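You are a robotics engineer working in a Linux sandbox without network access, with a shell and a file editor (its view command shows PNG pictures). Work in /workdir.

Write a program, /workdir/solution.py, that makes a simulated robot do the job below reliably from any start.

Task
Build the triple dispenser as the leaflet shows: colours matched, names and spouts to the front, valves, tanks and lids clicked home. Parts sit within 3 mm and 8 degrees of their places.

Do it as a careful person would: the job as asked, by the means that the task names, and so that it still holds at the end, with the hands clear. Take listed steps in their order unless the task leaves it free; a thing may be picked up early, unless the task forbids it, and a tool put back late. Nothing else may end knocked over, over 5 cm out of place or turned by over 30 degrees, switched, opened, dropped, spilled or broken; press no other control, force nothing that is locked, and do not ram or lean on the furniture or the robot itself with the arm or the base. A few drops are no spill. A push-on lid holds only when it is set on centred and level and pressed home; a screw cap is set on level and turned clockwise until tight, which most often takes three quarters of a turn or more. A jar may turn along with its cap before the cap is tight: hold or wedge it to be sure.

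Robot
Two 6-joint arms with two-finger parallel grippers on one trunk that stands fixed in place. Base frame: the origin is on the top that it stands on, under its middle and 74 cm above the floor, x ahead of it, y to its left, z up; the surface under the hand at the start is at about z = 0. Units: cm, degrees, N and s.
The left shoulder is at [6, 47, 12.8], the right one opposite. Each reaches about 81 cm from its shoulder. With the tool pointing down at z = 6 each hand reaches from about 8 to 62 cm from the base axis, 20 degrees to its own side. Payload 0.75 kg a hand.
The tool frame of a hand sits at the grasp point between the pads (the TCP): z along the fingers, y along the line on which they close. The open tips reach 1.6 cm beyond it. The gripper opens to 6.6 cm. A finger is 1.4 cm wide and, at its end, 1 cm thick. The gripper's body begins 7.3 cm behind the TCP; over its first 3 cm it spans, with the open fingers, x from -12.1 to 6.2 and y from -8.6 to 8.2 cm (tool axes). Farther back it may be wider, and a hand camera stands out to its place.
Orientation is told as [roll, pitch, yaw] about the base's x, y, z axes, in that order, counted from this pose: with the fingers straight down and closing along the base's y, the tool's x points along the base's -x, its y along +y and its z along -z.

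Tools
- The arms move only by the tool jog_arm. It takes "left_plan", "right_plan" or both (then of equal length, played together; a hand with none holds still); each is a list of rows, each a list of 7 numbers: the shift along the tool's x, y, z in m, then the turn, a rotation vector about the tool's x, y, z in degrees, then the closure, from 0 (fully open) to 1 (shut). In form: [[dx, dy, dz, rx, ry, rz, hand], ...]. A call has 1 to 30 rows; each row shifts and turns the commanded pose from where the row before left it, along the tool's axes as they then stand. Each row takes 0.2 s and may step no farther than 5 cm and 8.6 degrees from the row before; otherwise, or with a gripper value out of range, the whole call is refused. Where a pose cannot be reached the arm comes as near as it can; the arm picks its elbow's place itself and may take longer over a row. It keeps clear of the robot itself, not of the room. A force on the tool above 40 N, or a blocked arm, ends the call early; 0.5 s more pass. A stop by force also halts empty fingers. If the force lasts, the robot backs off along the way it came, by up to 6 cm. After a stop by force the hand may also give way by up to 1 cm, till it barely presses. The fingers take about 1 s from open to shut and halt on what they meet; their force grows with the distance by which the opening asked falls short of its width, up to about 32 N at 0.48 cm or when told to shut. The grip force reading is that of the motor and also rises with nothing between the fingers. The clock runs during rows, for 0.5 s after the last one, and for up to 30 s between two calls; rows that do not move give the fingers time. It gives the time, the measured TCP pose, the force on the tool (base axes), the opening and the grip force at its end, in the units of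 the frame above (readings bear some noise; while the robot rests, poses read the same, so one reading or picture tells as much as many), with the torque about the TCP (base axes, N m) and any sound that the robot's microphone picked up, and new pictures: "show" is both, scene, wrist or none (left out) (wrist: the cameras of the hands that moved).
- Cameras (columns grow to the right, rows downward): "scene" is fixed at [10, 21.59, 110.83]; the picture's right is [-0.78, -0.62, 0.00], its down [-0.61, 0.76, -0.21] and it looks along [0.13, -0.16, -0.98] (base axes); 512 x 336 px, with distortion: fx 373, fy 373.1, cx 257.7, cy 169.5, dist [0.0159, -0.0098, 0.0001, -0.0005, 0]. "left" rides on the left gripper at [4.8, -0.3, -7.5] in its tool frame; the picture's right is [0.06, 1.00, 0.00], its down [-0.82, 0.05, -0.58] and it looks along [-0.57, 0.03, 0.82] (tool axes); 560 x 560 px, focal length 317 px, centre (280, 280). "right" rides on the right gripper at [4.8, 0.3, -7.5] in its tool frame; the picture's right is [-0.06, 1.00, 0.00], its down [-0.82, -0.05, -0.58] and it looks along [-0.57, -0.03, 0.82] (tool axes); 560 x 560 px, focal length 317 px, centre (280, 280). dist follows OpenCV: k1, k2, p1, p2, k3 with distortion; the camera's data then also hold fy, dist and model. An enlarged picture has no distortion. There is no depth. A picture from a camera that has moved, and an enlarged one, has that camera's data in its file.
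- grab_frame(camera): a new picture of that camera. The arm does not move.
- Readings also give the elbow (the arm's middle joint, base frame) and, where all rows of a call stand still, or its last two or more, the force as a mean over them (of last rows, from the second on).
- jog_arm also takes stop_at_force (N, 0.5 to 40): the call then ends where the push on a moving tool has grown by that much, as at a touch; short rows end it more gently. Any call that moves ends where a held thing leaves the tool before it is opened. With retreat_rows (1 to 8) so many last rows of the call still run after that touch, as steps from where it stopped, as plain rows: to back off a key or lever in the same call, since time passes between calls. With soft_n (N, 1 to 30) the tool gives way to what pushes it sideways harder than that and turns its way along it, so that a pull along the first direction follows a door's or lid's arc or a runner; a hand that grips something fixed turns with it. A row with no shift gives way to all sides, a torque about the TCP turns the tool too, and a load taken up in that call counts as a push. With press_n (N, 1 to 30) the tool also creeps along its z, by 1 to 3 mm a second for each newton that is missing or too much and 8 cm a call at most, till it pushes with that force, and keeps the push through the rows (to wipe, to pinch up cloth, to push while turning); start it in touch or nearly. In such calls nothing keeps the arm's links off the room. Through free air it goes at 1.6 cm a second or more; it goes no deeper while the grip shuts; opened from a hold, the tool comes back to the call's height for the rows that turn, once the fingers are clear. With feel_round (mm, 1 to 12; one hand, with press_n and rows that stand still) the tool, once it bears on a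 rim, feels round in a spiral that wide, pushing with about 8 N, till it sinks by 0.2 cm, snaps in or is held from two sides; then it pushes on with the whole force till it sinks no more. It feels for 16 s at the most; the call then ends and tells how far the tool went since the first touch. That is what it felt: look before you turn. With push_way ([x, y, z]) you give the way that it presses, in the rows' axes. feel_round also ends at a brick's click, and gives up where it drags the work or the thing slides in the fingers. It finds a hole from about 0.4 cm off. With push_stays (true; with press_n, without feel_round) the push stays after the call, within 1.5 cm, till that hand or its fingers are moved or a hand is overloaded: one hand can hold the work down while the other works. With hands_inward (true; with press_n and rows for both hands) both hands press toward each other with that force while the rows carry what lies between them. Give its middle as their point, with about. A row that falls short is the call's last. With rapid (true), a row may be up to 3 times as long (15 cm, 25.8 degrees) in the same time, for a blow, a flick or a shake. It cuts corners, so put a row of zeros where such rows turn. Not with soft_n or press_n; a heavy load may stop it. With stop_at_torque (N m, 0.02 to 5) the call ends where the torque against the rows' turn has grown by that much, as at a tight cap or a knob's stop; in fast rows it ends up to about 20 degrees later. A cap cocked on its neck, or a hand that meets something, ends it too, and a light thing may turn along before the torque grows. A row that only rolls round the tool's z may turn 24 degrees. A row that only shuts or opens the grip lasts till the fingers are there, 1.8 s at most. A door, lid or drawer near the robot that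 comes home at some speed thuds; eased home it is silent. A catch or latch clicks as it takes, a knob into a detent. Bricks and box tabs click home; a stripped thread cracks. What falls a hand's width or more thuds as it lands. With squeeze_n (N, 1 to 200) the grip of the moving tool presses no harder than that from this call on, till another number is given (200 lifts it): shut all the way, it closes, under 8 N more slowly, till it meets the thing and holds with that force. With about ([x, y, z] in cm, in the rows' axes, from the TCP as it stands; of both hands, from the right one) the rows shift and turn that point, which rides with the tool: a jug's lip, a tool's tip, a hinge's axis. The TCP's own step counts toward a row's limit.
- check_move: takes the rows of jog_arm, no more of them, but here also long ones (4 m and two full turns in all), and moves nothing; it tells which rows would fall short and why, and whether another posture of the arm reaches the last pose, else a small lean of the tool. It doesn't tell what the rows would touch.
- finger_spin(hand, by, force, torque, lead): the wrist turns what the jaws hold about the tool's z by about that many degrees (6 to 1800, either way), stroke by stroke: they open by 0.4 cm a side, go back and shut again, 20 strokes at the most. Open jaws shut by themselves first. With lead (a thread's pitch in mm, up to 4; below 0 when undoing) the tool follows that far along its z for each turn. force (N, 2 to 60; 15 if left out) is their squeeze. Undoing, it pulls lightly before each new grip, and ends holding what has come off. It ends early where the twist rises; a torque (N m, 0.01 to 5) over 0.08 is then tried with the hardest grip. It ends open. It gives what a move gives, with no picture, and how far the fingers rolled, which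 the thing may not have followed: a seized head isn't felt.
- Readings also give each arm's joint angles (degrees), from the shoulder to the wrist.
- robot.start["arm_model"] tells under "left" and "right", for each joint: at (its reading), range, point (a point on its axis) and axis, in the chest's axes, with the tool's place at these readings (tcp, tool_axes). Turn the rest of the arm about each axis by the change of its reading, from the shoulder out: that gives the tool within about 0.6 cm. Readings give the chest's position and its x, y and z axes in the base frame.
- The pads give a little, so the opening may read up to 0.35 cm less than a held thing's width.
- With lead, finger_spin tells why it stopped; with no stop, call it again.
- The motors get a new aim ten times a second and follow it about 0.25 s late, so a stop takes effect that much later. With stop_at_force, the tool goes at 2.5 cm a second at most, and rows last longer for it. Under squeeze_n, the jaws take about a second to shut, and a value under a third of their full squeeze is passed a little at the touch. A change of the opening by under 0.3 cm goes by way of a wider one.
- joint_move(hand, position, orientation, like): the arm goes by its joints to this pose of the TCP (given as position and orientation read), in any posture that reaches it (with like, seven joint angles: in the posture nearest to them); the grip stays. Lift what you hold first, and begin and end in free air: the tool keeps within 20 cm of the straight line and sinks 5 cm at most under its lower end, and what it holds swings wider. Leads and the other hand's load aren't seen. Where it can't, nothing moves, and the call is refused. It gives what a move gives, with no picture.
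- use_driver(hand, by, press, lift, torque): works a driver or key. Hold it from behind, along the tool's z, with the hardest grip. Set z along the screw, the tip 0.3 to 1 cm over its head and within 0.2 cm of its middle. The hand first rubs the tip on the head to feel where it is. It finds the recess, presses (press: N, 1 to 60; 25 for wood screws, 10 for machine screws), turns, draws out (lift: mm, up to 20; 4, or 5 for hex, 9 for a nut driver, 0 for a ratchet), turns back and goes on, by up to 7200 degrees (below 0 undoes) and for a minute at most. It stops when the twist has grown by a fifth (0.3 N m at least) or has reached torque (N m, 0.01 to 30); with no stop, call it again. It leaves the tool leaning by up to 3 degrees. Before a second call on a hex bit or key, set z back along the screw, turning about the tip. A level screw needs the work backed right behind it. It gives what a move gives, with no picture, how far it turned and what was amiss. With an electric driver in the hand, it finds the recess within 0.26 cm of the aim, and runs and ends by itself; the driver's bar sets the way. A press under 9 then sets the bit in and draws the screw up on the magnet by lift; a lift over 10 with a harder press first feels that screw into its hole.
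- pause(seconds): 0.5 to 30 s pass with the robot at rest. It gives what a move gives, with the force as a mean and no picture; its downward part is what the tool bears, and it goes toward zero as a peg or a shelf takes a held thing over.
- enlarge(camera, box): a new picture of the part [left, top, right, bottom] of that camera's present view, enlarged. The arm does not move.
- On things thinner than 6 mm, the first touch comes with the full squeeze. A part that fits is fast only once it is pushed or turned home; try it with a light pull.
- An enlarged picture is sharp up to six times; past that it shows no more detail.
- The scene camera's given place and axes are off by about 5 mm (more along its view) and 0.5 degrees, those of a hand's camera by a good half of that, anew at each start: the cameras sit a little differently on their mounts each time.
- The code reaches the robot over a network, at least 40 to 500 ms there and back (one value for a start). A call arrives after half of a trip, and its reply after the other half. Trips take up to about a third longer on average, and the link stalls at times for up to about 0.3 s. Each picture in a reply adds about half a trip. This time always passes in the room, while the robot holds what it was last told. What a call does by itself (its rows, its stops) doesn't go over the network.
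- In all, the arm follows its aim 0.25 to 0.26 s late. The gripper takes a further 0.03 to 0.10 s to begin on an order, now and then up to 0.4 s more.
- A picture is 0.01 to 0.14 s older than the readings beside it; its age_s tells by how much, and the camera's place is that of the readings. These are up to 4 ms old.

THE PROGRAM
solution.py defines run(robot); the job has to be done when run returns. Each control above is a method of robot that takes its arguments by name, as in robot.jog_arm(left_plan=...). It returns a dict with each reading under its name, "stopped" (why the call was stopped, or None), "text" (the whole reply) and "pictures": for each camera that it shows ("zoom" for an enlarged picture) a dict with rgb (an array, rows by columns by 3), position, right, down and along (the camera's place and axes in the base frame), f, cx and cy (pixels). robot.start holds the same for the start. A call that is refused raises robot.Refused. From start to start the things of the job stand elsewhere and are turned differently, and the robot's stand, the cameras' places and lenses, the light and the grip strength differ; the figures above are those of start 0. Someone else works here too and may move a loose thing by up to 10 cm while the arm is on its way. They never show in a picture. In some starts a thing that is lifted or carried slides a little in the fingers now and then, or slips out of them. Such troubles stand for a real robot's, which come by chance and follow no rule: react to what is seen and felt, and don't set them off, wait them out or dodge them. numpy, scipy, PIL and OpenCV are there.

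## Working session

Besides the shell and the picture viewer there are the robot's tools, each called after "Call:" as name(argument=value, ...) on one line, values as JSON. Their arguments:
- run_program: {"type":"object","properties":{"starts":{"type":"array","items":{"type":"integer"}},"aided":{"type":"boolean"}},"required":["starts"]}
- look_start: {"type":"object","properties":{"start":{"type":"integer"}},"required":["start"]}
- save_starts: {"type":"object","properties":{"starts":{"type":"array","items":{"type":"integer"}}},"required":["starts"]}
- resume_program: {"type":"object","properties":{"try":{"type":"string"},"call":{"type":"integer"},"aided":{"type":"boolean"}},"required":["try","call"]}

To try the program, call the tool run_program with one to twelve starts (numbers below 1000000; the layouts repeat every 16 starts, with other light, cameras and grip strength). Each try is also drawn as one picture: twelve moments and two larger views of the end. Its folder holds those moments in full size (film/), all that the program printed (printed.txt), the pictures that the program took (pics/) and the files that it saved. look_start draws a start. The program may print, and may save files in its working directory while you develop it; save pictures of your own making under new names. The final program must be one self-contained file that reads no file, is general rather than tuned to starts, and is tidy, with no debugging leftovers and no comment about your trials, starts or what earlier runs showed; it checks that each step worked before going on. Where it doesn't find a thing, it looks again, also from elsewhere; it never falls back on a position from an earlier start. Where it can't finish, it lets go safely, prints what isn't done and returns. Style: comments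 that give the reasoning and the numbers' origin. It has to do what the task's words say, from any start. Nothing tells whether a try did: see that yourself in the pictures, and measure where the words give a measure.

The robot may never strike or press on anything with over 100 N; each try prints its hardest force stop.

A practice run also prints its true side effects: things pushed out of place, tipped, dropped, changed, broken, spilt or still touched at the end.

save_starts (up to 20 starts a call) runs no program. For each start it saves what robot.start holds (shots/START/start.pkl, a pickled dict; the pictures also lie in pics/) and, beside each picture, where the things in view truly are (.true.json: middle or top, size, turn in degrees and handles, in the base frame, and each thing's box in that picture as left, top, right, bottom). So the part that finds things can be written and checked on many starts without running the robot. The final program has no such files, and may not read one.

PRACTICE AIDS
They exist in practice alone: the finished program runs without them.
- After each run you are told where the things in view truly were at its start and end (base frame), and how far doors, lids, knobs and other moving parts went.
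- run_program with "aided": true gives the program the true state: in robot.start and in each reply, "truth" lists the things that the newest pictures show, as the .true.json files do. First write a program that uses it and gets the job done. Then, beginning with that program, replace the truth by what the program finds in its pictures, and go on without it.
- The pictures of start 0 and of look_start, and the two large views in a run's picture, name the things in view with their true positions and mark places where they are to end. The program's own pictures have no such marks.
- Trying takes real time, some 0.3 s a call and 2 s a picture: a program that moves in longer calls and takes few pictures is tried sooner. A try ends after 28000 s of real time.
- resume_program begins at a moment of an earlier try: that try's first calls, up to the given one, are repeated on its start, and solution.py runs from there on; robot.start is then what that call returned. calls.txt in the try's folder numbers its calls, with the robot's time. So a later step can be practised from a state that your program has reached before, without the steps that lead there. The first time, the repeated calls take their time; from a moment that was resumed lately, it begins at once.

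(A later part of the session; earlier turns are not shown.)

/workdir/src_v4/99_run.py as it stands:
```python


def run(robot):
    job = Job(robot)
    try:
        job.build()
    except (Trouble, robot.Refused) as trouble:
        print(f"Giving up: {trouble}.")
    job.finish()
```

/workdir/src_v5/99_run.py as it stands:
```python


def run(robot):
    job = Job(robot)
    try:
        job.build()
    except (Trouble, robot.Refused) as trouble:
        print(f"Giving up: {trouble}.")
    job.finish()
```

```bash
cd /workdir; cat src/90_build.py src/99_run.py
```

```text
# ---------------------------------------------------------------------------
# The job.
# ---------------------------------------------------------------------------

class Job(Hands):
    def __init__(self, robot):
        super().__init__(robot)
        self.last_kind = STEPS[0]   # of the part last handled
        self.last_place = None      # where it came from, or fell
        self.examined = []          # the (colour, place) of each patch examined in vain since then
        self.doubts = {}            # parts whose catches may not hold, ranked from the likeliest
        self.unheard = 0            # catches that proved fast without a sound
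        self.refits = collections.Counter()     # of each (kind, column)
        self.askew = []             # fitted parts that still do not look right after that

    def look_round(self):
        self.find_leaflet(self.find_dispenser())
        for side in SHOULDERS:
            self.calibrate_arm(side)
            for eye in self.survey(side):
                self.notice(eye)

    def open_columns(self, kind):
        return [column for column in self.columns
                if not any(part.kind == kind and part.column == column for part in self.fitted)]

    def candidates(self, kind, column):
        """The loose parts that may go to this place."""
        parts = [part for part in self.loose if part.kind == kind and part.colour == PLAIN.get(kind, column) and not part.suspect]
        return parts[:len(self.open_columns(kind)) if kind in PLAIN else 1]

    def search(self, kind):
        """Looks for missing parts: at faint sightings, round where one was last, and then over the whole
        table. Once something has fallen, or all that is in vain, stray patches of their colour are examined too."""
        def missing(least):
            columns = self.open_columns(kind)
            sure = {part for column in columns for part in self.candidates(kind, column) if part.evidence > least}
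            colours = [PLAIN.get(kind, column) for column in columns]
            return {colour for colour in colours if colours.count(colour) > sum(part.colour == colour for part in sure)}

        def views():
            for part in [part for part in self.loose if part.kind == kind and part.evidence <= FAINT]:
                yield self.look_at(part.middle(), 21, SHOULDERS)
            for yaws in ((-30, 0, 30), (150, 180, 210), (60, 90, 120), (240, 270, 300)) * (self.last_place is not None):
                yield self.look_at(self.last_place, 30, SHOULDERS, yaws)
            for side in sorted(SHOULDERS, key=lambda side: side in self.parked):
                yield from self.survey(side)

        def follow_up(strays):
            for part in [part for part in self.loose if part.suspect and part.kind == kind]:
                if part in self.loose:
                    self.examine(part, part.middle())
            for colour, point in strays:
                if colour in missing(0) and not any(other == colour and norm(point - place) < 3 for other, place in self.examined):
                    self.examined += [] if self.examine(Thing(kind, colour, np.eye(4)), point) else [(colour, point)]

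        eyes = filter(None, views())
        follow_up([])
        while missing(FAINT) and (eye := next(eyes, None)):
            self.notice(eye)
            known = self.fixed() + [part for part in self.loose if not part.suspect]
            follow_up([(colour, point) for colour in missing(0) if self.upset
                       for point in eye.strays(Thing(kind, colour, np.eye(4)), known)[:2]])
        self.upset |= bool(missing(0))

    def find_front(self, part):
        """A plate's name shows only from the side, a valve's spout also from above."""
        tried = []

        def dislike(camera):
            way = camera[:3, 3] - part.middle()
            way /= norm(way)
            shallow = 20 * max(0, 0.55 - abs(way @ part.pose[:3, 0])) if part.kind == "plate" else 0
            return shallow + 5 * any(angle_between(way, other) < 20 for other in tried)

        while not part.front_known:
            eye = len(tried) < 4 and self.look_at(part.middle(), 21, SHOULDERS, tilts=LEANS, dislike=dislike)
            if not eye:
                raise Trouble(f"the front of the {part} is not to be seen")
            tried.append(eye.arm.camera()[:3, 3] - part.middle())
            self.notice(eye)
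            if not part.front_known:
                self.measure(eye, part, 0.7)
                eye.read_front(part, self.things(but=part))

    def choose(self, kind):
        """The part and column to do next, with the direct move and a rough cost of going by the table instead."""
        columns, options = self.open_columns(kind), {}
        for column in columns:
            goal = self.calibration.base() @ self.seat(kind, column)
            for part in self.candidates(kind, column):
                self.find_front(part)
                room = self.room(but=part)
                move = best_move(room, part, part.pose, goal)
                relay = np.inf
                if move.cost > RELAY and (part.relays < 2 or not move.side):
                    relay = RELAY + sum(best_move(room, part, pose, pose).cost for pose in (part.pose, goal)) / 2
                options[part, column] = min(move.cost, relay + 1, 99), move, relay
        if not options:
            raise Trouble(f"no {kind} is to be seen")
        parts = list(dict.fromkeys(part for part, _ in options))
        pairs = min(([pair for pair in zip(parts, order) if pair in options] for order in itertools.permutations(columns)),
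                    key=lambda pairs: sum(options[pair][0] - 1000 for pair in pairs))
        # Keeping to one hand saves parking it.
        pair = min(pairs, key=lambda pair: options[pair][0] + 3 * (options[pair][1].side in self.parked))
        return *pair, *options[pair][1:]

    def carry(self, part, move, column=None):
        """Makes a move: into a column, or else to a place on the table."""
        self.last_kind, self.last_place = part.kind, part.middle()
        place = inv(self.calibration.base()) @ move.goal
        try:
            self.pick(part, move)
            if column:
                self.insert(move.side, column, self.seat(part.kind, column) @ turn(z=heading(place)))
            else:
                part.relays += 1
                self.set_down(move.side, move.goal)
        except Trouble:
            part.failures[move.side, move.tilt] += part in self.loose or part is self.held
            dropped = self.recover(move.side)
            if not (dropped and column and norm((self.last_place - move.goal[:3, 3])[:2]) < 1.5):
                raise
            # It fell right over its place, and may well have dropped in; that is looked at next.
            part.pose, part.column = self.seat(part.kind, column), column
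            self.fitted.append(part)

    def recover(self, side):
        """Frees a hand after a trouble: a part that it still holds is stood on the table. Gives whether one was dropped."""
        arm, part = self.arms[side], self.held
        if part:
            arm.rest()
            if arm.opening > 0.3:
                self.put_aside(side)
                return False
            self.last_place, self.held = apply(arm.pose(), part.middle()) * (1, 1, 0), None
            self.upset, self.examined = True, []
        arm.grip(6.6 if not part else gape(part, inv(part.pose)))
        if arm.pose()[2, 3] < CRUISE:
            arm.rise(HOVER + 2)
        return bool(part)

    def put_aside(self, side):
        """Stands the held part on a free spot near where it came from. If that
        fails three times, it is lowered until it bears on whatever is below."""
        arm, part, room = self.arms[side], self.held, self.room()
        attitude = frame(rotation=(arm.pose() @ part.pose)[:3, :3]) if part.fallen else np.eye(4)
        spots = (shift(*self.last_place[:2], -part.lowest(attitude)) @ turn(z=bearing) @ shift(x=distance) @ turn(z=yaw) @ attitude
                 for distance in range(0, 25, 4) for bearing in range(0, 360, 45 if distance else 360) for yaw in range(0, 360, 45))
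        tried = []
        for spot in spots:
            tool = spot @ inv(part.pose)
            if (len(tried) < 3 and all(norm(spot[:2, 3] - other) > 3 for other in tried)
                    and room.distance(apply(spot, part.corners)) > 0.8
                    and station_cost(room, side, tool, gape(part, inv(part.pose)), 4) + self.guard(side, tool) < 4):
                tried.append(spot[:2, 3])
                try:
                    return self.set_down(side, spot)
                except Trouble as trouble:
                    print(f"Trying another spot: {trouble}.")
        foot = part.pose[:3, 3]
        arm.lower(shift(z=-apply(arm.pose(), foot)[2]) @ arm.pose(), foot, -0.5, 1.2)
        part.suspect = True
        self.let_go(side, arm.pose() @ part.pose, self.sightings)

    def advance(self, kind):
        """Makes one move towards having all three parts of a kind in place."""
        for wanted in dict.fromkeys((self.last_kind, kind)):
            self.search(wanted)
        for part in self.loose:
            if part.fallen and not part.suspect:
                return self.stand_up(part)
        part, column, move, relay_cost = self.choose(kind)
        if relay_cost < move.cost:
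            room = self.room(but=part)
            relay = best_relay(room, room, part, self.calibration.base() @ self.seat(kind, column))
            if relay.cost < move.cost:
                return self.carry(part, relay)
        if not move.side:
            return self.make_room(part)
        snapped = self.ear.listen()
        self.carry(part, move, column)
        if not (SEATS[kind].clicks and snapped()):
            self.settle(part)
        self.secure()

    def stand_up(self, part):
        """Makes one move towards having a fallen part stand on the table again."""
        if part.relays > 9:
            raise Trouble(f"the {part} does not stay upright")
        room, self.last_kind, self.last_place = self.room(but=part), part.kind, part.middle()
        if (move := best_tumble(room, part)).side:
            self.carry(part, move)
        elif (move := best_shove(room, part)).side:
            try:
                self.shove(part, move)
            finally:
                self.recover(move.side)
        else:
            self.make_room(part)

    def goal_for(self, part):
        """Roughly where a part is to go; one that fits any column stands for the middle one."""
        column = min(self.columns, key=lambda column: abs(self.columns[column])) if part.kind in PLAIN else part.colour
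        return self.calibration.base() @ self.seat(part.kind, column)

    def make_room(self, part):
        """Stands a neighbour elsewhere that keeps the hand from a part."""
        def distance(other):
            return norm((other.middle() - part.middle())[:2]) - other.corners[:, 2].max() / 2

        keep_free = Thing("space", None, shift(*part.middle()[:2]), [Solid(lathe((6, 0), (6, 0.6), n=12))])
        for other in sorted((other for other in self.loose if other is not part and other.relays < 3 and other.standing()), key=distance):
            if distance(other) < 10:
                move = best_relay(self.room(but=other), self.room(but=other, more=[keep_free]), other, self.goal_for(other))
                if move.side:
                    return self.carry(other, move)
        # Perhaps it was seen amiss; it will be looked for afresh.
        self.last_place = part.middle()
        self.forget(part)
        raise Trouble(f"no hand can bring the {part} to its place")

    def inspect(self, part):
        """How far a fitted part is off its place. A picture tells little along its own rays: a plate on an end of its rim
        looks right from above. So for a plate, after a fall, and to find fault, two views from different sides must agree."""
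        eye = self.eyes[min(SHOULDERS, key=lambda side: side in self.parked)]
        place, offs = apply(self.calibration.base(), part.middle()), [self.seated(eye, part)]
        for aside in (0.35, -0.35) if offs[0] > 1 or part.kind == "plate" or self.upset else ():
            if len(offs) < 2 or min(offs) <= 1 < max(offs):
                way = -0.55, aside * MIRROR[eye.arm.side], 0.75
                eye = self.look_at(place, 20, [eye.arm.side], tilts=LEANS, dislike=lambda camera: angle_between(camera[:3, 3] - place, way) / 8) or eye
                offs.append(self.seated(eye, part))
        return sorted(offs)[:2][-1]

    def settle(self, part):
        """Sees to a part that has not clicked. If it has not quite dropped home, it gets
        a tap. If it is gone or stays askew, it is to be sought and fitted anew."""
        snapped, off = self.ear.listen(), self.inspect(part)
        if 1 < off < 3 and part.kind in TIPS_APART:
            self.press_top(part, (4,))
            off = self.inspect(part)
        if off <= 1:
            if SEATS[part.kind].clicks and not snapped():
                self.doubts[part] = 0
            return
        self.refits[part.kind, part.column] += 1
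        if off < np.inf and self.refits[part.kind, part.column] > 2:
            return self.askew.append(part)
        self.fitted.remove(part)
        part.pose, part.column, part.suspect = self.calibration.base() @ part.pose, None, True
        self.upset, self.last_place, self.examined = True, part.middle(), []
        self.sightings.append(part)
        self.believe()
        raise Trouble(f"the {part} does not sit in its place")

    def clicks_owed(self):
        """How many of the catches that ought to hold by now are not known to."""
        sounds = self.ear.sounds
        return sum(SEATS[part.kind].clicks for part in self.fitted) + sounds.count("pop") - sounds.count("snap") - self.unheard

    def secure(self):
        """Presses parts home until no click is owed. A pop does not tell which catch let go. A valve's does so
        most easily, as it has the whole column for a lever; a second pop is most likely the tank's above it."""
        for _ in range(12):
            popped, self.ear.popped = self.ear.popped, []
            for part in self.fitted if popped else ():
                ranks = {"valve": 1, "tank": 3, "lid": 4} if part.column in popped else {"valve": 2 if len(popped) == 1 else 5}
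                if part.kind in ranks:
                    self.doubts[part] = min(ranks[part.kind], self.doubts.get(part, np.inf))
            if self.clicks_owed() <= 0 or not self.doubts:
                # What stays silent under a full push was fast already; the microphone may miss a click.
                self.doubts, self.unheard = {}, self.unheard + self.clicks_owed()
                return
            part = min(self.doubts, key=self.doubts.get)
            try:
                self.press_home(part)
                part.failures.clear()
                del self.doubts[part]
            except Trouble as trouble:
                print(f"Going on: {trouble}.")
                self.doubts[part] += 1.5
                for side in set(SHOULDERS) - self.parked:
                    self.recover(side)

    def clear_the_way(self):
        """Strainers and lids close to the base are harder to reach once the tanks stand; those are moved first."""
        towers = self.dispenser([Thing(kind, column, self.seat(kind, column))
                                 for kind in ("tank", "lid") for column in self.columns], base=False)
        for part in [part for part in self.loose if part.kind in ("strainer", "lid") and part.standing()]:
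            room, later = self.room(but=part), self.room(but=part, more=towers)
            if best_move(later, part, part.pose, part.pose).cost > best_move(room, part, part.pose, part.pose).cost + RELAY:
                # The goal is taken high, clear of the towers, which only stand for what is to come.
                move = best_relay(room, later, part, shift(z=4) @ self.goal_for(part))
                if move.side:
                    self.carry(part, move)

    def persist(self, action, done, tries):
        """Repeats an action until it is done, or has met with so many troubles."""
        while not done():
            try:
                action()
            except Trouble as trouble:
                tries -= 1
                if not tries or self.held:
                    raise
                print(f"Trying again: {trouble}.")

    def build(self):
        self.look_round()
        for kind in STEPS:
            if kind == "tank":
                try:
                    self.clear_the_way()
                except Trouble as trouble:
                    print(f"Going on: {trouble}.")
            self.persist(lambda: self.advance(kind), lambda: not self.open_columns(kind), 8)
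        self.secure()

    def finish(self):
        """Lets go, takes both hands away and tells what is not done."""
        for side in set(SHOULDERS) - self.parked:
            try:
                self.recover(side)
                self.park(side)
            except Exception as trouble:
                print(f"The {side} hand stays where it is: {trouble}.")
        undone = [f"{column} {kind}" for kind in STEPS for column in self.open_columns(kind)]
        undone += [f"{part.column} {part.kind} (askew)" for part in self.askew]
        if self.clicks_owed() > 0:
            undone.append(f"{self.clicks_owed()} of the catches")
        print("Not done: " + ", ".join(undone) + "." if undone or not self.columns else "The dispenser is built.")


def run(robot):
    job = Job(robot)
    try:
        job.build()
    except Exception as trouble:
        # Whatever has gone wrong, the hands still have to let go safely.
        print(f"Giving up: {trouble}.")
    job.finish()
```

```bash
cd /workdir; cat src/80_job.py
```

```text
# ---------------------------------------------------------------------------
# The hands' work: taking a part, setting it down, and fitting it.
# ---------------------------------------------------------------------------

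# Where each kind of part ends: its x and z in the dispenser's axes; the heights over
# that at which it meets the rim or the stub that guides it, below which it counts
# as in (heights read up to 0.4 too high) and at which it is let go; whether it
# clicks home, and whether it needs an enlarged picture. The parts high on a column
# are let go early: 2 N sideways up there would lever the valve out of its catch.
Seat = collections.namedtuple("Seat", "x z entry inside release clicks fine")
SEATS = {"plate": Seat(SLOT_X, FLOOR, SLOT_RIM, 0.5, 0.08, False, True),
         "valve": Seat(0, DECK, SOCKET_RIM, 0.35, 0.15, True, True),
         "seal": Seat(0, DECK + 3.6, 1.6, 0.8, 0.12, False, True),
         "tank": Seat(0, DECK + 3.6, 0.75, 0.5, 0.25, True, False),
         "strainer": Seat(0, DECK + 9.8, 1.8, 1.65, 1.4, False, False),
         "lid": Seat(0, DECK + 10.8, 2.0, 1.6, 1.2, True, False)}
# How far apart the finger tips are to press on a part: on its rim, or shut on its middle.
TIPS_APART = {"seal": 1.7, "tank": 3.8, "strainer": 3.8, "lid": 0.0}
SOFT_GRIP = 6      # N; with that, fingers that close off the middle cannot lever a column far
APPROACH = 3.3     # the careful descent begins this far above the entry
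# Play and chamfer catch a part that is up to 0.17 cm off. After two misses, the aim goes round the place by this much.
DETOURS = ((0, 0), (0, 0), (0.14, 0), (-0.14, 0), (0, 0.14), (0, -0.14))


class Hands(Bench):
    def seat(self, kind, column):
        return shift(SEATS[kind].x, self.columns[column], SEATS[kind].z)

    def measure(self, eye, part, doubt):
        """Fits a loose part again in the eye's picture. If it rests on the table, this also tells the hand's height."""
        if part.resting:
            part.pose[2, 3] -= part.lowest(part.pose)
        carry = adjoint(inv(part.pose) @ shift(*part.middle()))
        height, lean = (0.05, 0.3 + part.fallen) if part.resting else (0.3, 8 * doubt)
        expect, own = eye.expectation(part.pose, False), carry @ spread(doubt, doubt, height, lean, lean, 8 * doubt) @ carry.T
        solids = whole_solids(part.kind, part.colour) if part.fallen else part.solids
        fit = eye.fit(solids, expect, own, eye.scene(self.things(but=part)) + eye.fingers())
        if fit.support < (0.45 if part.fallen else 0.55) or fit.hits < 15:
            self.forget(part)
            raise Trouble(f"the {part} is not where it was")
        self.calibration.update(expect, fit, own + MODEL_ERROR * 4)
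        part.shift_to(eye.arm.camera() @ fit.pose)

    def pick(self, part, move):
        side, hold, opening = move.side, HOLDS[part.kind], gape(part, move.grasp)
        arm, eye = self.arms[side], self.eyes[side]
        arm.closure = 1 - opening / 6.6
        high = lifted(part.pose @ move.grasp, max(CRUISE + 0.5 - hold.height, HOVER + 2), side)
        self.travel(side, shift(z=HOVER) @ part.pose @ move.grasp if high is None else forward(high, side))
        # Someone may have moved the part, or put another beside it.
        eye.look()
        self.notice(eye)
        self.measure(eye, part, 0.7)
        goal = part.pose @ move.grasp
        if station_cost(self.room(but=part), side, goal, opening) + self.guard(side, goal) == np.inf:
            raise Trouble(f"there is no room for the hand at the {part}")
        arm.line(shift(z=HOVER) @ part.pose @ move.grasp)
        eye.look()
        self.measure(eye, part, 0.25)
        goal, point = part.pose @ move.grasp, pinch(part.kind)[:3, 3]
        arm.approach(goal, point, 0.6)
        arm.lower(goal, point, 0.05, 0.6, 0.6)
        if arm.height(goal, point) > 0.45:
            raise Trouble(f"the fingers met something over the {part}")
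        arm.grip(0)
        if abs(arm.opening - width(part, move.grasp)) > 0.5 + 0.3 * part.fallen:
            part.suspect = part.fallen
            raise Trouble(f"the fingers did not close on the {part}")
        self.forget(part)
        # The pads centre and align the part; along them it stays as it stood.
        miss = untwist(inv(arm.pose() @ pinch(part.kind)) @ goal @ pinch(part.kind)) * (1, 0, 1, 0, 1, 0)
        part.pose = pinch(part.kind) @ twist(miss) @ inv(move.grasp @ pinch(part.kind))
        self.held, part.cov = part, np.zeros((6, 6))
        arm.rise(HOVER)
        eye.look()
        if not self.measure_held(eye, doubt=4):
            raise Trouble(f"the {part} has slipped")

    def shove(self, part, move):
        """Pushes a fallen part clear with the shut fingers, slowly, as it may roll."""
        arm, eye, tip = self.arms[move.side], self.eyes[move.side], np.array([0, 0, TIP])
        way = (move.goal - part.pose)[:3, 3]
        part.relays += 1
        part.failures[move.side, move.tilt] += 1
        arm.closure = 1.0
        self.travel(move.side, shift(z=HOVER) @ part.pose @ move.grasp)
        eye.look()
        self.measure(eye, part, 0.5)
        start, part.suspect = part.pose @ move.grasp, True
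        arm.approach(start, tip, 0.9)
        arm.lower(start, tip, 0.05, 0.45, 0.6)
        start = arm.pose()
        arm.follow([arm.joints_for(shift(*share * way) @ start) for share in np.linspace(0.05, 1.1, 20)])
        part.pose = shift(*way) @ part.pose
        arm.rise(HOVER)

    def measure_held(self, eye, view=None, doubt=1):
        """Fits the part in the hand, starting from where it last was. If it is not there, it has
        slid along the pads or pivoted on them, and is sought. Gives whether it is still held well."""
        part, view, mount = self.held, view or eye.view, eye.arm.mount()
        if part.fallen:
            # It is only set down again, by touch.
            return eye.arm.opening > 0.3
        others = eye.scene(self.things()) + eye.fingers()
        carry = adjoint(inv(part.pose) @ pinch(part.kind))

        def attempt(slip, doubt):
            cov = part.cov + carry @ spread(*np.multiply((0.04, 0.012, 0.035, 0.13, 0.4, 0.17), doubt)) @ carry.T
            pose = pinch(part.kind) @ twist(slip) @ inv(pinch(part.kind)) @ part.pose
            return Fit(view, part.solids, inv(mount) @ pose, cov, others, reaches=(12, 8, 5, 3, 3))

        fit = attempt(np.zeros(6), doubt)
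        if fit.support < 0.6:
            slips = itertools.product((-0.6, 0, 0.6), (0,), (0, 0.6), (0,), (-14, -7, 0, 7, 14), (0,))
            sought = max((attempt(np.array(slip), 6) for slip in slips), key=lambda fit: fit.hits * fit.support)
            fit = sought if sought.support > 0.7 and sought.hits > fit.hits else fit
        if abs(eye.arm.opening - width(part, inv(part.pose))) > 0.5 or (fit.support < 0.22 and fit.seen > 25):
            # It may hang by its very top, and is reckoned to until it has been set down.
            tool = eye.arm.pose()
            hang = apply(tool, (0, 0, TIP))[2] + 0.3 - apply(tool @ part.pose, part.corners)[:, 2].max()
            part.pose, part.suspect = inv(tool) @ shift(z=min(hang, 0)) @ tool @ part.pose, True
            return False
        part.pose, part.cov = mount @ fit.pose, fit.cov
        return True

    def sight(self, eye, enlarged=False):
        """Measures the dispenser and the held part in one picture, so that the camera's own errors cancel."""
        view = eye.zoom(apply(eye.arm.pose(), self.held.pose[:3, 3]), 4.2) if enlarged else eye.look()
        self.calibrate(eye, 40, view)
        if not self.measure_held(eye, view):
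            raise Trouble(f"the {self.held} has slipped")

    def let_go(self, side, pose, among):
        """Opens the hand and lifts it. The part is then at this pose, and one of that list."""
        arm, part = self.arms[side], self.held
        opening = gape(part, inv(part.pose))
        self.held, part.pose = None, pose
        among.append(part)
        self.believe()
        arm.grip(opening)
        arm.rise(HOVER)

    def set_down(self, side, place):
        """Stands the held part on the table. It goes on down till the part bears, however that may have slid."""
        arm, part = self.arms[side], self.held
        self.travel(side, shift(z=APPROACH) @ place @ inv(part.pose))
        self.eyes[side].look()
        self.measure_held(self.eyes[side])
        goal, foot = place @ inv(part.pose), part.middle() if part.fallen else part.pose[:3, 3]
        if arm.height(goal, foot) < APPROACH - 1.2:
            arm.line(shift(z=APPROACH) @ goal)
        arm.approach(goal, foot, 0.9)
        arm.lower(goal, foot, -0.5 - apply(goal, (0, 0, TIP))[2], 0.35, 0.3)
        if arm.height(goal, foot) > 0.7:
            raise Trouble(f"something stands where the {part} was to be set down")
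        pose, part.suspect = arm.pose() @ part.pose, part.suspect or part.fallen
        self.let_go(side, pose if part.fallen else shift(*pose[:2, 3]) @ turn(z=heading(pose)), self.sightings)

    def insert(self, side, column, place):
        """Brings the held part to its place, given in the dispenser's axes."""
        arm, eye, part = self.arms[side], self.eyes[side], self.held
        seat, snapped = SEATS[part.kind], self.ear.listen()

        def aim(detour=(0, 0)):
            """The tool's pose that seats the part, and the part's foot on the tool."""
            tool = self.calibration.base() @ place @ inv(part.pose)
            return shift(*apply(turn(z=heading(tool)), (*detour, 0))) @ tool, part.pose[:3, 3]

        def height():
            return arm.height(*aim())

        def start_over():
            arm.line(shift(z=seat.entry + APPROACH + 1.3 - height()) @ arm.pose())
            arm.line(shift(z=seat.entry + APPROACH) @ aim()[0])

        def descend(detour):
            """Gives whether the part has gone in. One that misses stands at its entry."""
            arm.approach(*aim(detour), seat.entry + 1)
            self.sight(eye, seat.fine)
            error = arm.error(*aim(detour))
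            if norm(error[:2]) > 0.4 or norm(error[3:]) > 3 or height() < seat.entry + 0.3:
                return False
            # Once the part is guided, steering would only lean on the column.
            free = arm.lower(*aim(detour), seat.entry - 0.1, 0.37, 0.6) and arm.lower(*aim(), seat.release, 0.4)
            stuck = height()
            # On a chamfer it takes about 10 N to slide the part, and the wrist with it, into line.
            if not free and stuck > seat.release + 0.2 and arm.press(aim()[1], lambda: height() < stuck - 0.15, 12):
                arm.lower(*aim(), seat.release, 0.4)
            return height() < seat.inside or snapped()

        self.travel(side, shift(z=seat.entry + APPROACH) @ aim()[0])
        self.ear.column = column
        for detour in DETOURS:
            self.sight(eye)
            if posture_cost(inverse(aim()[0], side)) == np.inf:
                raise Trouble(f"the {part} has turned too far in the fingers")
            error = arm.error(*aim())
            if norm(error[:2]) > 0.45 or norm(error[3:]) > 2:
                start_over()
                self.sight(eye)
            if descend(detour):
                if part.kind == "valve":
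                    arm.press(aim()[1], snapped, 14)
                part.column = column
                return self.let_go(side, self.seat(part.kind, column), self.fitted)
            start_over()
        raise Trouble(f"the {part} does not go in")

    def reach_over(self, part, options, opening, height):
        """Brings a hand this high over a fitted part and looks. `options` lists, for each
        tilt, poses of the tool in the part's axes; gives the arm, the tilt and the pose chosen."""
        pose, room, best = self.calibration.base() @ part.pose, self.room(), (np.inf, None, None, None)
        for tilt, side in itertools.product(options, SHOULDERS):
            extra = abs(tilt) / 12 + 3 * (side in self.parked) + 1.5 * part.failures[side, tilt]
            cost, option = best_station(room, side, shift(z=0.6) @ pose, options[tilt], opening, best[0] - extra)
            if cost + extra < best[0]:
                best = cost + extra, side, tilt, option
        _, side, tilt, option = best
        if not side:
            raise Trouble(f"no hand reaches the {part}")
        part.failures[side, tilt] += 1      # until it has been pressed
        self.arms[side].closure = 1 - opening / 6.6
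        self.travel(side, shift(z=height) @ pose @ option)
        self.ear.column = part.column
        self.eyes[side].look()
        self.calibrate(self.eyes[side], 40)
        return self.arms[side], tilt, option

    def press_top(self, part, forces):
        """Presses on a part with the finger tips. Unlike a grip, they do
        not hold it off the middle as its catch draws it home."""
        top, snapped = part.corners[:, 2].max(), self.ear.listen()

        def edge(tilt):
            return np.array([-0.7 * np.sign(tilt), 0, TIP])

        options = {tilt: [shift(z=top) @ turn(z=yaw) @ turn(y=tilt) @ DOWN @ shift(*-edge(tilt)) for yaw in range(0, 360, 20)]
                   for tilt in TILTS}
        arm, tilt, option = self.reach_over(part, options, TIPS_APART[part.kind], APPROACH + 0.3)
        goal = self.calibration.base() @ part.pose @ option
        arm.approach(goal, edge(tilt), 1.6)
        arm.tap(goal, edge(tilt), snapped, forces)
        arm.rise(HOVER - 1)

    def seated(self, eye, part):
        """Looks whether a part that does not click lies in its place. Gives how far it is
        off, in shares of 3 mm and 5 degrees, or infinity if it is not there at all."""
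        eye.look()
        self.calibrate(eye, 40)
        others = eye.scene(self.loose + self.dispenser([other for other in self.fitted if other is not part])) + eye.fingers()
        pose = inv(eye.arm.camera()) @ self.calibration.base() @ part.pose
        fit = Fit(eye.view, part.solids, pose, spread(0.1, 0.1, 0.4, 4, 4, 2), others, reaches=(14, 8, 5, 3, 3))
        if fit.seen > 15 and fit.support < 0.55:
            return np.inf
        if part.kind == "plate" and eye.view.coverage(part.solids[0], pose, others) < 0.6:
            # The rim alone has much the same outline, but an empty slot is dark.
            return np.inf
        # What the picture leaves in doubt is not held against the part.
        off = np.abs(fit.change)
        return ((off - np.sqrt(np.diag(fit.cov))) / (0.3, 0.3, 0.3, 5, 5, 5)).max()

    def press_below(self, part):
        """Takes hold of a valve or a tank in the column and pushes it down. The hand leans in from
        the front, clear of the lid. It holds a valve 1.3 cm before its middle, clear of the tank,
        and a tank at its very foot, where it has the least leverage on the valve."""
        point, place = pinch(part.kind)[:3, 3], (-1.3, 0, 2.2) if part.kind == "valve" else (0, 0, 1.0)
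        options = {tilt: [shift(*place) @ turn(y=tilt) @ DOWN @ shift(*-point)] for tilt in range(-32, -72, -8)}
        top = self.topmost(part.column)
        clear = max(apply(top.pose, top.corners)[:, 2].max() - part.pose[2, 3] + 2.7 - place[2], APPROACH)
        arm, _, option = self.reach_over(part, options, 6.6, clear)
        snapped = self.ear.listen()

        def goal():
            return self.calibration.base() @ part.pose @ option

        arm.line(shift(z=APPROACH) @ goal())
        self.eyes[arm.side].look()
        self.calibrate(self.eyes[arm.side], 40)
        arm.approach(goal(), point, 0.9)
        arm.lower(goal(), point, 0.1, 0.4, 0.6)
        arm.grip(0, SOFT_GRIP)
        held = abs(arm.opening - width(part, option)) < 0.5
        if held:
            arm.press(point, snapped, 6)
        arm.grip(6.6)
        arm.rise(clear)
        if not held:
            raise Trouble(f"the fingers did not close on the {part}")

    def topmost(self, column):
        """The part last put on a column."""
        return [part for part in self.fitted if part.column == column][-1]

    def press_home(self, part):
        """A catch takes when its part is pushed directly or through one that lies loose on it, but not
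        through one that is fast. It needs 3 to 4 N, and the less it gets, the less the column is levered."""
        top = self.topmost(part.column)
        if part.kind == "valve" or (top is not part and SEATS[top.kind].clicks):
            self.press_below(part)
        else:
            self.press_top(top, (2.5, 4, 5.5, 7.5, 10, 13))
```

```bash
cd /workdir; cat src/60_plan.py
```

```text
# ---------------------------------------------------------------------------
# Planning: where a hand fits, how it takes a part, and the way there.
# ---------------------------------------------------------------------------

TIP = 1.6          # the finger tips reach this far beyond the TCP


@functools.cache
def hand_points(opening):
    """Points all over the hand, in the tool's axes; the sizes come from the
    task's description and from pictures of the other hand."""
    def skin(xs, ys, zs, spacing):
        grid = np.stack(np.meshgrid(*[np.linspace(a, b, int(abs(b - a) / spacing) + 2) for a, b in (xs, ys, zs)]), -1)
        keep = np.ones(grid.shape[:3], bool)
        keep[1:-1, 1:-1, 1:-1] = False
        return grid[keep]

    points = [skin(both(2.5), both(8.5), (-10.4, -7.4), 2.2),          # finger rail
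              skin((4, 6.3), both(1.2), (-9.7, -7.4), 2),              # camera
              skin((-12.5, -6.5), both(2.7), (-14.5, -9.6), 2.5),      # block opposite the camera
              skin((-4.3, 3.5), both(3.5), (-23, -10.4), 3)]           # wrist
    for z in np.r_[np.arange(TIP, -2, -0.6), -3, -3.9, -4.7, -5.6, -6.5]:
        half, outer = (np.interp(-z, (-TIP, 1.5, 3, 3.9, 4.7, 7), sizes)
                       for sizes in ((0.7, 1.35, 2.1, 3, 3.1, 2.1), (1, 1.5, 2.1, 2.7, 3, 3)))
        points.append([(x, side * (opening / 2 + y), z) for x in (-half, 0, half) for y in (0.1, outer) for side in (-1, 1)])
    return np.concatenate(points)


class Room:
    """The things that an arm has to keep clear of. `guard` gives the added cost
    of a hand's pose for coming close to the robot itself."""

    FAR = 4.0

    def __init__(self, things, guard):
        self.solids, self.guard = [], guard
        for thing in things:
            for solid in thing.solids:
                corners, normals = apply(thing.pose, solid.corners), solid.planes[:, :3] @ thing.pose[:3, :3].T
                self.solids.append((corners.min(0), corners.max(0), normals, solid.planes[:, 3] - normals @ thing.pose[:3, 3]))
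        self.low, self.high = (np.array([solid[k] for solid in self.solids]) for k in (0, 1))

    def distance(self, points, radius=0.0):
        """How near balls round these points come to any thing, up to FAR."""
        least, margin = self.FAR, self.FAR + radius
        for k in np.flatnonzero(((points.max(0) > self.low - margin) & (points.min(0) < self.high + margin)).all(1)):
            low, high, normals, offsets = self.solids[k]
            near = points[((points > low - margin) & (points < high + margin)).all(1)]
            if len(near):
                least = min(least, (near @ normals.T + offsets).max(1).min() - radius)
        return least

    def clearance(self, q, side, points):
        """The least distance of the arm, with these points on its tool, from
        any thing, and the height of the lowest of the points."""
        _, shoulder, elbow, wrist, _, _, tool = links(q, side)
        points = apply(tool, points)
        limbs = np.r_[np.linspace(shoulder[:3, 3], elbow[:3, 3], 7)[4:], np.linspace(elbow[:3, 3], wrist[:3, 3], 8)]
        return np.array([min(self.distance(points), self.distance(limbs, 3.5)), points[:, 2].min()])


def posture_cost(q):
    """How awkward a posture is, or infinity outside the range that is used:
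    the joints' limits less a margin, with elbow and wrist kept well bent."""
    if q is None or (q < (-120, -90, 27, -110, 20, -169)).any() or (q > (120, 66, 165, 110, 120, 169)).any():
        return np.inf
    return max(0, 48 - q[2]) / 12 + max(0, 40 - q[4]) / 15 + max(0, abs(q[5]) - 150) / 15


# Carried things pass over the tallest loose part (8 cm), wherever it may have been moved.
CRUISE = 9.5


def ladder(room, side, pose, points):
    """The postures that lift the tool from a pose in steps of 1.5 cm, as far as there is room, each
    with the height of the tool's lowest point. Where it gets tight, the tool edges sideways."""
    rungs, needed = [], -np.inf
    for height in np.arange(0, 32, 1.5):
        best = -np.inf, None, None, None
        for step in ((0, 0), (0.6, 0), (-0.6, 0), (0, 0.6), (0, -0.6))[:5 if rungs else 1]:
            q = lifted(shift(*step) @ pose, height, side) if best[0] < 0.8 else None
            if q is not None and not (rungs and np.abs(q - rungs[-1][0]).max() > 40):
                gap, lowest = room.clearance(q, side, points)
                if gap > max(needed, best[0] + 0.1):
                    best = gap, q, lowest, shift(*step) @ pose
        gap, q, lowest, pose = best
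        if q is None:
            break
        needed = needed if rungs else min(gap - 0.25, 0.45)
        rungs.append((q, lowest))
    return rungs


def passable(room, side, postures, points, gap, strict):
    """Whether the way through these postures keeps this gap from everything. Unless
    `strict`, it may begin and end with less, if that grows quickly from there."""
    way = np.concatenate([np.linspace(a, b, int(np.abs(b - a) @ (0.5, 0.5, 0.4, 0.2, 0.2, 0.1)) + 2)
                          for a, b in zip(postures, postures[1:])])
    needed = np.tile((gap, CRUISE - 1), (len(way), 1))
    for k in () if strict else (0, len(way) - 1):
        growth = np.outer(np.abs(np.arange(len(way)) - k) - 2, (0.12, 0.3))
        needed = np.minimum(needed, room.clearance(way[k], side, points) + growth)
    return all((room.clearance(q, side, points) > least).all() for q, least in zip(way, needed))


# Shoulder, elbow, forearm roll and wrist of two high postures, 28 and 16 cm out.
DRAWN_IN = (-14, 88, 0, 105), (-36, 104, 0, 110)


def find_path(room, side, start, goal, points):
    """Joint waypoints from one pose to another: straight up, across, straight down. The crossing
    is at the lowest height that leaves room all round; failing that, the arm draws in to turn."""
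    ladders = [ladder(room, side, pose, points) for pose in (start, goal)]
    if not all(ladders):
        return None
    # A fast shoulder trails its aim by up to 3 cm at the hand.
    for drawn, rule, level in itertools.product((None, *DRAWN_IN), ((3.2, True), (1.8, True), (1.8, False)), np.arange(CRUISE, 34, 2.0)):
        tops = [next((k for k, (_, lowest) in enumerate(rungs) if lowest >= level), len(rungs) - 1) for rungs in ladders]
        up, down = ([q for q, _ in rungs[:top + 1]] for rungs, top in zip(ladders, tops))
        across = [up[-1], *([np.r_[q[0], drawn, q[5]] for q in (up[-1], down[-1])] if drawn else []), down[-1]]
        if passable(room, side, across, points, *rule):
            # Each corner comes twice, so that the arm catches up there.
            return up[:0:-2][::-1] + across + down[:0:-2] + down[:1]
    return None


# How each kind of part is taken: how far behind the tips it is pinched and how
# high the tips are on it. They stay above the rim or the tank that it goes into.
Hold = collections.namedtuple("Hold", "depth height")
HOLDS = {"plate": Hold(0.65, 1.1), "valve": Hold(1.0, 1.2), "seal": Hold(0.35, 0.22),
         "tank": Hold(1.2, 5.3), "strainer": Hold(0.45, 2.08), "lid": Hold(0.8, 0.55)}
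# The hand's turns on a part that is not round, and their costs. A valve is taken by its sides,
# clear of its push bar; a plate by its faces, or by its ends where the hand has to lean that way.
GRASP_YAWS = {"plate": {90: 0.0, 270: 0.0, 0: 2.0, 180: 2.0}, "valve": {0: 0.0, 180: 0.0}}
TILTS = (0, -8, 8, -16, 16, -24, 24, -32, 32, -40, 40)
HOVER = 4.0        # a hand waits this far above a place to look at it

Move = collections.namedtuple("Move", "cost side tilt grasp goal")
NO_MOVE = Move(np.inf, None, None, None, None)


def pinch(kind):
    """The place between the pads where a part is held, in the tool's axes."""
    return shift(z=TIP - HOLDS[kind].depth)


def grasp(kind, yaw, tilt):
    """The tool's pose in the part's axes; the hand tilts about the closing line."""
    hold = HOLDS[kind]
    height = hold.height + hold.depth * np.cos(np.radians(tilt)) + 0.7 * abs(np.sin(np.radians(tilt)))
    return shift(z=height) @ turn(z=yaw) @ turn(y=tilt) @ DOWN @ inv(pinch(kind))


def width(part, tool):
    """The part's width between the fingers of a tool posed in its axes."""
    solids = part.solids[:3:2] if part.kind == "valve" else part.solids[:1]     # a valve's push bar counts too
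    return np.ptp(np.concatenate([solid.corners for solid in solids]) @ tool[:3, 1])


def gape(part, tool):
    """How wide the fingers are before they take the part and after they let it go."""
    return round(min(width(part, tool) + 2.4, 6.6), 1)


def station_cost(room, side, pose, opening, limit=np.inf):
    """The cost of bringing the hand straight down to a pose, or infinity from
    `limit` on. At the very end the tips are meant to come close to things."""
    points, cost, gap = hand_points(opening), 0.0, Room.FAR
    for height in (0, 1.1, HOVER):
        q = inverse(shift(z=height) @ pose, side)
        cost = max(cost, posture_cost(q))
        if cost + 2.5 * max(0, 1.3 - gap) >= limit:
            return np.inf
        distance, lowest = room.clearance(q, side, points)
        gap = min(gap, distance if height else apply(pose, points[points[:, 2] < -2.5])[:, 2].min() - 0.6)
        if min(gap, distance) < 0.15 or lowest < -0.1:
            return np.inf
    return cost + 2.5 * max(0, 1.3 - gap)


def best_move(room, part, pose, goal, sides=tuple(SHOULDERS)):
    """The best way for one hand to take a part from a pose to a goal. A round
    part may be taken, and set down, with the hand turned any way."""
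    turns, best = GRASP_YAWS.get(part.kind, {None: 0.0}), NO_MOVE
    for tilt, side, turned in itertools.product(TILTS, sides, turns):
        cost = abs(tilt) / 12 + turns[turned] + 1.5 * part.failures[side, tilt]
        if cost < best.cost:
            options = [grasp(part.kind, yaw, tilt) for yaw in (range(0, 360, 20) if turned is None else [turned])]
            opening = gape(part, options[0])
            setting, set_down = best_station(room, side, goal, options, opening, best.cost - cost)
            taking, taken = best_station(room, side, pose, options, opening, best.cost - cost - setting)
            if cost + setting + taking < best.cost:
                best = Move(cost + setting + taking, side, tilt, taken, goal @ set_down @ inv(taken))
    return best


def best_station(room, side, pose, grasps, opening, limit):
    """The least cost under `limit` of holding a part at a pose, and which of these grasps has it."""
    best = np.inf, None
    for option in sorted(grasps, key=lambda option: turn_cost(pose @ option, side)):
        cost = turn_cost(pose @ option, side)
        if cost < min(limit, best[0]):
            cost += station_cost(room, side, pose @ option, opening, min(limit, best[0]) - cost)
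        if cost < min(limit, best[0]):
            cost += room.guard(side, pose @ option)
        if cost < min(limit, best[0]):
            best = cost, option
    return best


def turn_cost(tool, side):
    """Other things being equal, the camera faces the shoulder, so the wrist turns least."""
    outward = (tool[:3, 3] - SHOULDERS[side])[:2]
    return 0.15 * (1 + tool[:2, 0] @ outward / norm(outward))


# Setting a part down on the way, and taking it anew, is worth this much awkwardness.
RELAY = 4.0


def free_places(room, sides):
    """Places on the table, the handiest for these arms first."""
    def bother(place):
        """A rough guess: arms work best 28 to 50 cm from their shoulders, and with room round the part."""
        reaches = [norm(place - SHOULDERS[side][:2]) for side in sides]
        gap = room.distance(np.array([[*place, 0.5], [*place, 5]]), 4.0)
        return sum(max(0, reach - 50, 56 - 2 * reach) / 4 for reach in reaches) + 0.6 * (Room.FAR - gap) + 99 * (gap < 0.8)

    places = []
    for place in sorted(map(np.array, itertools.product(np.arange(13, 49, 1.5), np.arange(-45, 45, 1.5))), key=bother):
        if len(places) < 15 and all(norm(place - other) > 3.5 for other in places) and bother(place) < 50:
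            places.append(place)
    return places


def best_relay(room, later, part, goal):
    """The move to a free place on the table from which a part best goes on to its
    goal, with the cost of both moves. `later` is the room as it will be by then."""
    first, second = best_move(room, part, part.pose, part.pose).side, best_move(later, part, goal, goal).side
    best = NO_MOVE
    for count, place in enumerate(free_places(later, (first, second)) if first and second else ()):
        if count >= 5 and best.side:
            break
        x, y = place - SHOULDERS[second][:2]
        for yaw in range(0, 360, 90 if part.kind in GRASP_YAWS else 360):
            pose = shift(*place) @ turn(z=np.degrees(np.arctan2(y, x)) + yaw)
            onward = best_move(later, part, pose, goal, [second]).cost + RELAY
            move = best_move(room, part, part.pose, pose, [first]) if onward < best.cost else NO_MOVE
            if move.cost + onward < best.cost:
                best = move._replace(cost=move.cost + onward)
    return best


# How far from its foot a fallen part is pinched: near its middle, a strainer on its flange, a valve level with its push bar.
WAISTS = {"plate": 1.2, "valve": 2.65, "seal": 0.45, "tank": 4.0, "strainer": 2.35, "lid": 1.2}


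def fallen_grasps(room, part):
    """The ways to take a fallen part, as (cost, side, tilt, grasp). The fingers close along a
    fairly level line across its axis or, on a plate or a lid, from its top to its underside."""
    up, planes = part.pose[2, :3], whole_solids(part.kind, part.colour)[0].planes
    juts = Room([Thing("juts", None, np.eye(4), part.solids[1::2])], None) if part.kind == "valve" else None
    bearings = range(0, 360, 90) if part.kind in GRASP_YAWS else np.degrees(np.arctan2(up[1], up[0])) + np.arange(0, 360, 30)
    lines = [turn(z=bearing)[:3, 0] for bearing in bearings] + [np.array([0, 0, z]) for z in (-1, 1) if part.kind in ("plate", "lid")]
    for line, side, tilt in itertools.product((line for line in lines if abs(line @ up) < 0.65), SHOULDERS, range(-56, 57, 8)):
        down = (line * (line @ up) - up) / np.sqrt(1 - (line @ up) ** 2)
        for lift in np.arange(0, 2, 0.3):
            point = (0, 0, WAISTS[part.kind]) + lift * up
            tool = frame(point, np.c_[np.cross(line, down), line, down]) @ turn(y=tilt) @ inv(pinch(part.kind))
            fingers = apply(tool, hand_points(round(width(part, tool), 1)))
            # The pads must be on the part, and across a round one at its widest.
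            if (planes @ (*point, 1)).max() > 0.15 or (part.kind not in GRASP_YAWS and not line[2] and norm(point[:2]) > 0.5):
                break
            if apply(part.pose, fingers)[:, 2].min() > part.lowest(part.pose) + 0.12 and not (juts and juts.distance(fingers) < 0.2):
                cost = station_cost(room, side, part.pose @ tool, gape(part, tool)) + 1.5 * part.failures[side, tilt]
                if cost < np.inf:
                    yield cost + abs(tilt) / 30 + 4 * abs(line @ up) + turn_cost(part.pose @ tool, side), side, tilt, tool
                    break


def resting_poses(part, tool):
    """The poses in which a hand that holds a part so can let it go on the table, turned about the
    closing line, each with a cost: 8 for each quarter turn that it then lacks to being upright."""
    line, top, leans = tool[:3, 1], (0, 0, 1), {0: 0, 90: 90, -90: 90, 180: 180}
    if abs(line[2]) > 0.5:
        # Held from top to underside, it can only be laid down where there is more room.
        top, leans = (1, 0, 0) if part.kind == "plate" else -tool[:3, 2], {0: 150, 180: 150}
    elif part.kind == "seal":
        leans = {0: 0, 180: 0}
    elif part.kind == "valve":
        # Upside down it leans on its stub. It cannot lie on its spout, so from there it goes round by its back.
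        back = -1 if line[1] < -0.5 else 1
        leans = {0: 0, 90 * back: 90, 142 * back: 142} | ({-90: 90, -142: 142} if abs(line[1]) < 0.5 else {-145 * back: 215})
    for lean, lack in leans.items():
        # Up to 16 degrees short of that, it drops the rest of the way by itself.
        for short in (0, 8, -8, 16, -16):
            pose = turn(y=lean + short) @ frame(rotation=np.array([np.cross(line, top), line, top]))
            lowest = min(part.lowest(pose), apply(pose @ tool, hand_points(6.6))[:, 2].min() - 0.1)
            if lowest > part.lowest(pose) - 0.6:
                middle = apply(pose, (0, 0, WAISTS[part.kind]))
                yield lack / 11 + abs(short) / 8 + (middle[2] - lowest) / 2, shift(*-middle[:2], -lowest) @ pose


def handy(pose):
    """Whether a hand can lean in over the top end of a part that is left lying so."""
    tool = tool_at(*pose[:2, 3], 2, np.degrees(np.arctan2(*-pose[1::-1, 2])), -40)
    postures = [q * (1, 1, 1, 1, 1, 0) for side in SHOULDERS if (q := inverse(tool, side)) is not None]
    return abs(pose[2, 2]) > 0.5 or any(posture_cost(q) < 1 for q in postures)


def best_tumble(room, part):
    """The move that gets a fallen part nearest to standing. A hand that leans one way to take it and the other
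    way to set it down turns it by up to a quarter. With no room for that, it is brought to where there is."""
    plans = [(taking + lack, side, tilt, tool, pose)
             for taking, side, tilt, tool in fallen_grasps(room, part) for lack, pose in resting_poses(part, tool)]
    places, best = {side: free_places(room, (side, side)) for side in SHOULDERS}, NO_MOVE
    for cost, side, tilt, tool, pose in sorted(plans, key=lambda plan: plan[0]):
        if cost + 0.5 > best.cost:
            break
        cost += room.guard(side, part.pose @ tool)
        for place in [place for place in places[side] if norm(place - part.middle()[:2]) > 3 and cost < best.cost][:4]:
            options = [turn(z=yaw) @ pose @ tool for yaw in range(0, 360, 30) if handy(shift(*place) @ turn(z=yaw) @ pose)]
            setting, option = best_station(room, side, shift(*place), options, gape(part, tool), best.cost - cost)
            if cost + setting < best.cost:
                best = Move(cost + setting, side, tilt, tool, shift(*place) @ option @ inv(tool))
    return best


def best_shove(room, part):
    """The push, 3 cm long, that gets a part clearest of what it lies against. The move's grasp is the tool's pose behind it."""
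    body, corners, best = Room([part], None), apply(part.pose, part.corners), NO_MOVE
    fingers = hand_points(0.0)[hand_points(0.0)[:, 2] > -4]
    for bearing in range(0, 360, 20):
        way = turn(z=bearing)[:3, 0]
        before, soon, after = (room.distance(corners + far * way) for far in (0, 1, 3))
        if soon < before - 0.1 or after < before + 1:
            continue
        for depth, yaw, tilt in itertools.product((1.8, 1.2, 0.7), range(0, 360, 90), (0, -16, 16, -32, 32)):
            tool = tool_at(*part.middle()[:2], corners[:, 2].max() - depth, bearing + yaw, tilt) @ shift(z=-TIP)
            sweep = np.concatenate([apply(tool, fingers) + (0, 0, height) for height in range(4)])
            tool = shift(*-way * next(back for back in np.arange(0, 20, 0.2) if body.distance(sweep - back * way) > 0.3)) @ tool
            for side in SHOULDERS:
                cost = 2 * (Room.FAR - after) + abs(tilt) / 12 - depth + part.failures[side, tilt]
                cost += max(station_cost(room, side, shift(*far * way) @ tool, 0.0, best.cost - cost) for far in (0, 3.3))
                if cost < best.cost and room.guard(side, tool) < np.inf:
                    best = Move(cost, side, tilt, inv(part.pose) @ tool, shift(*3 * way) @ part.pose)
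    return best
```

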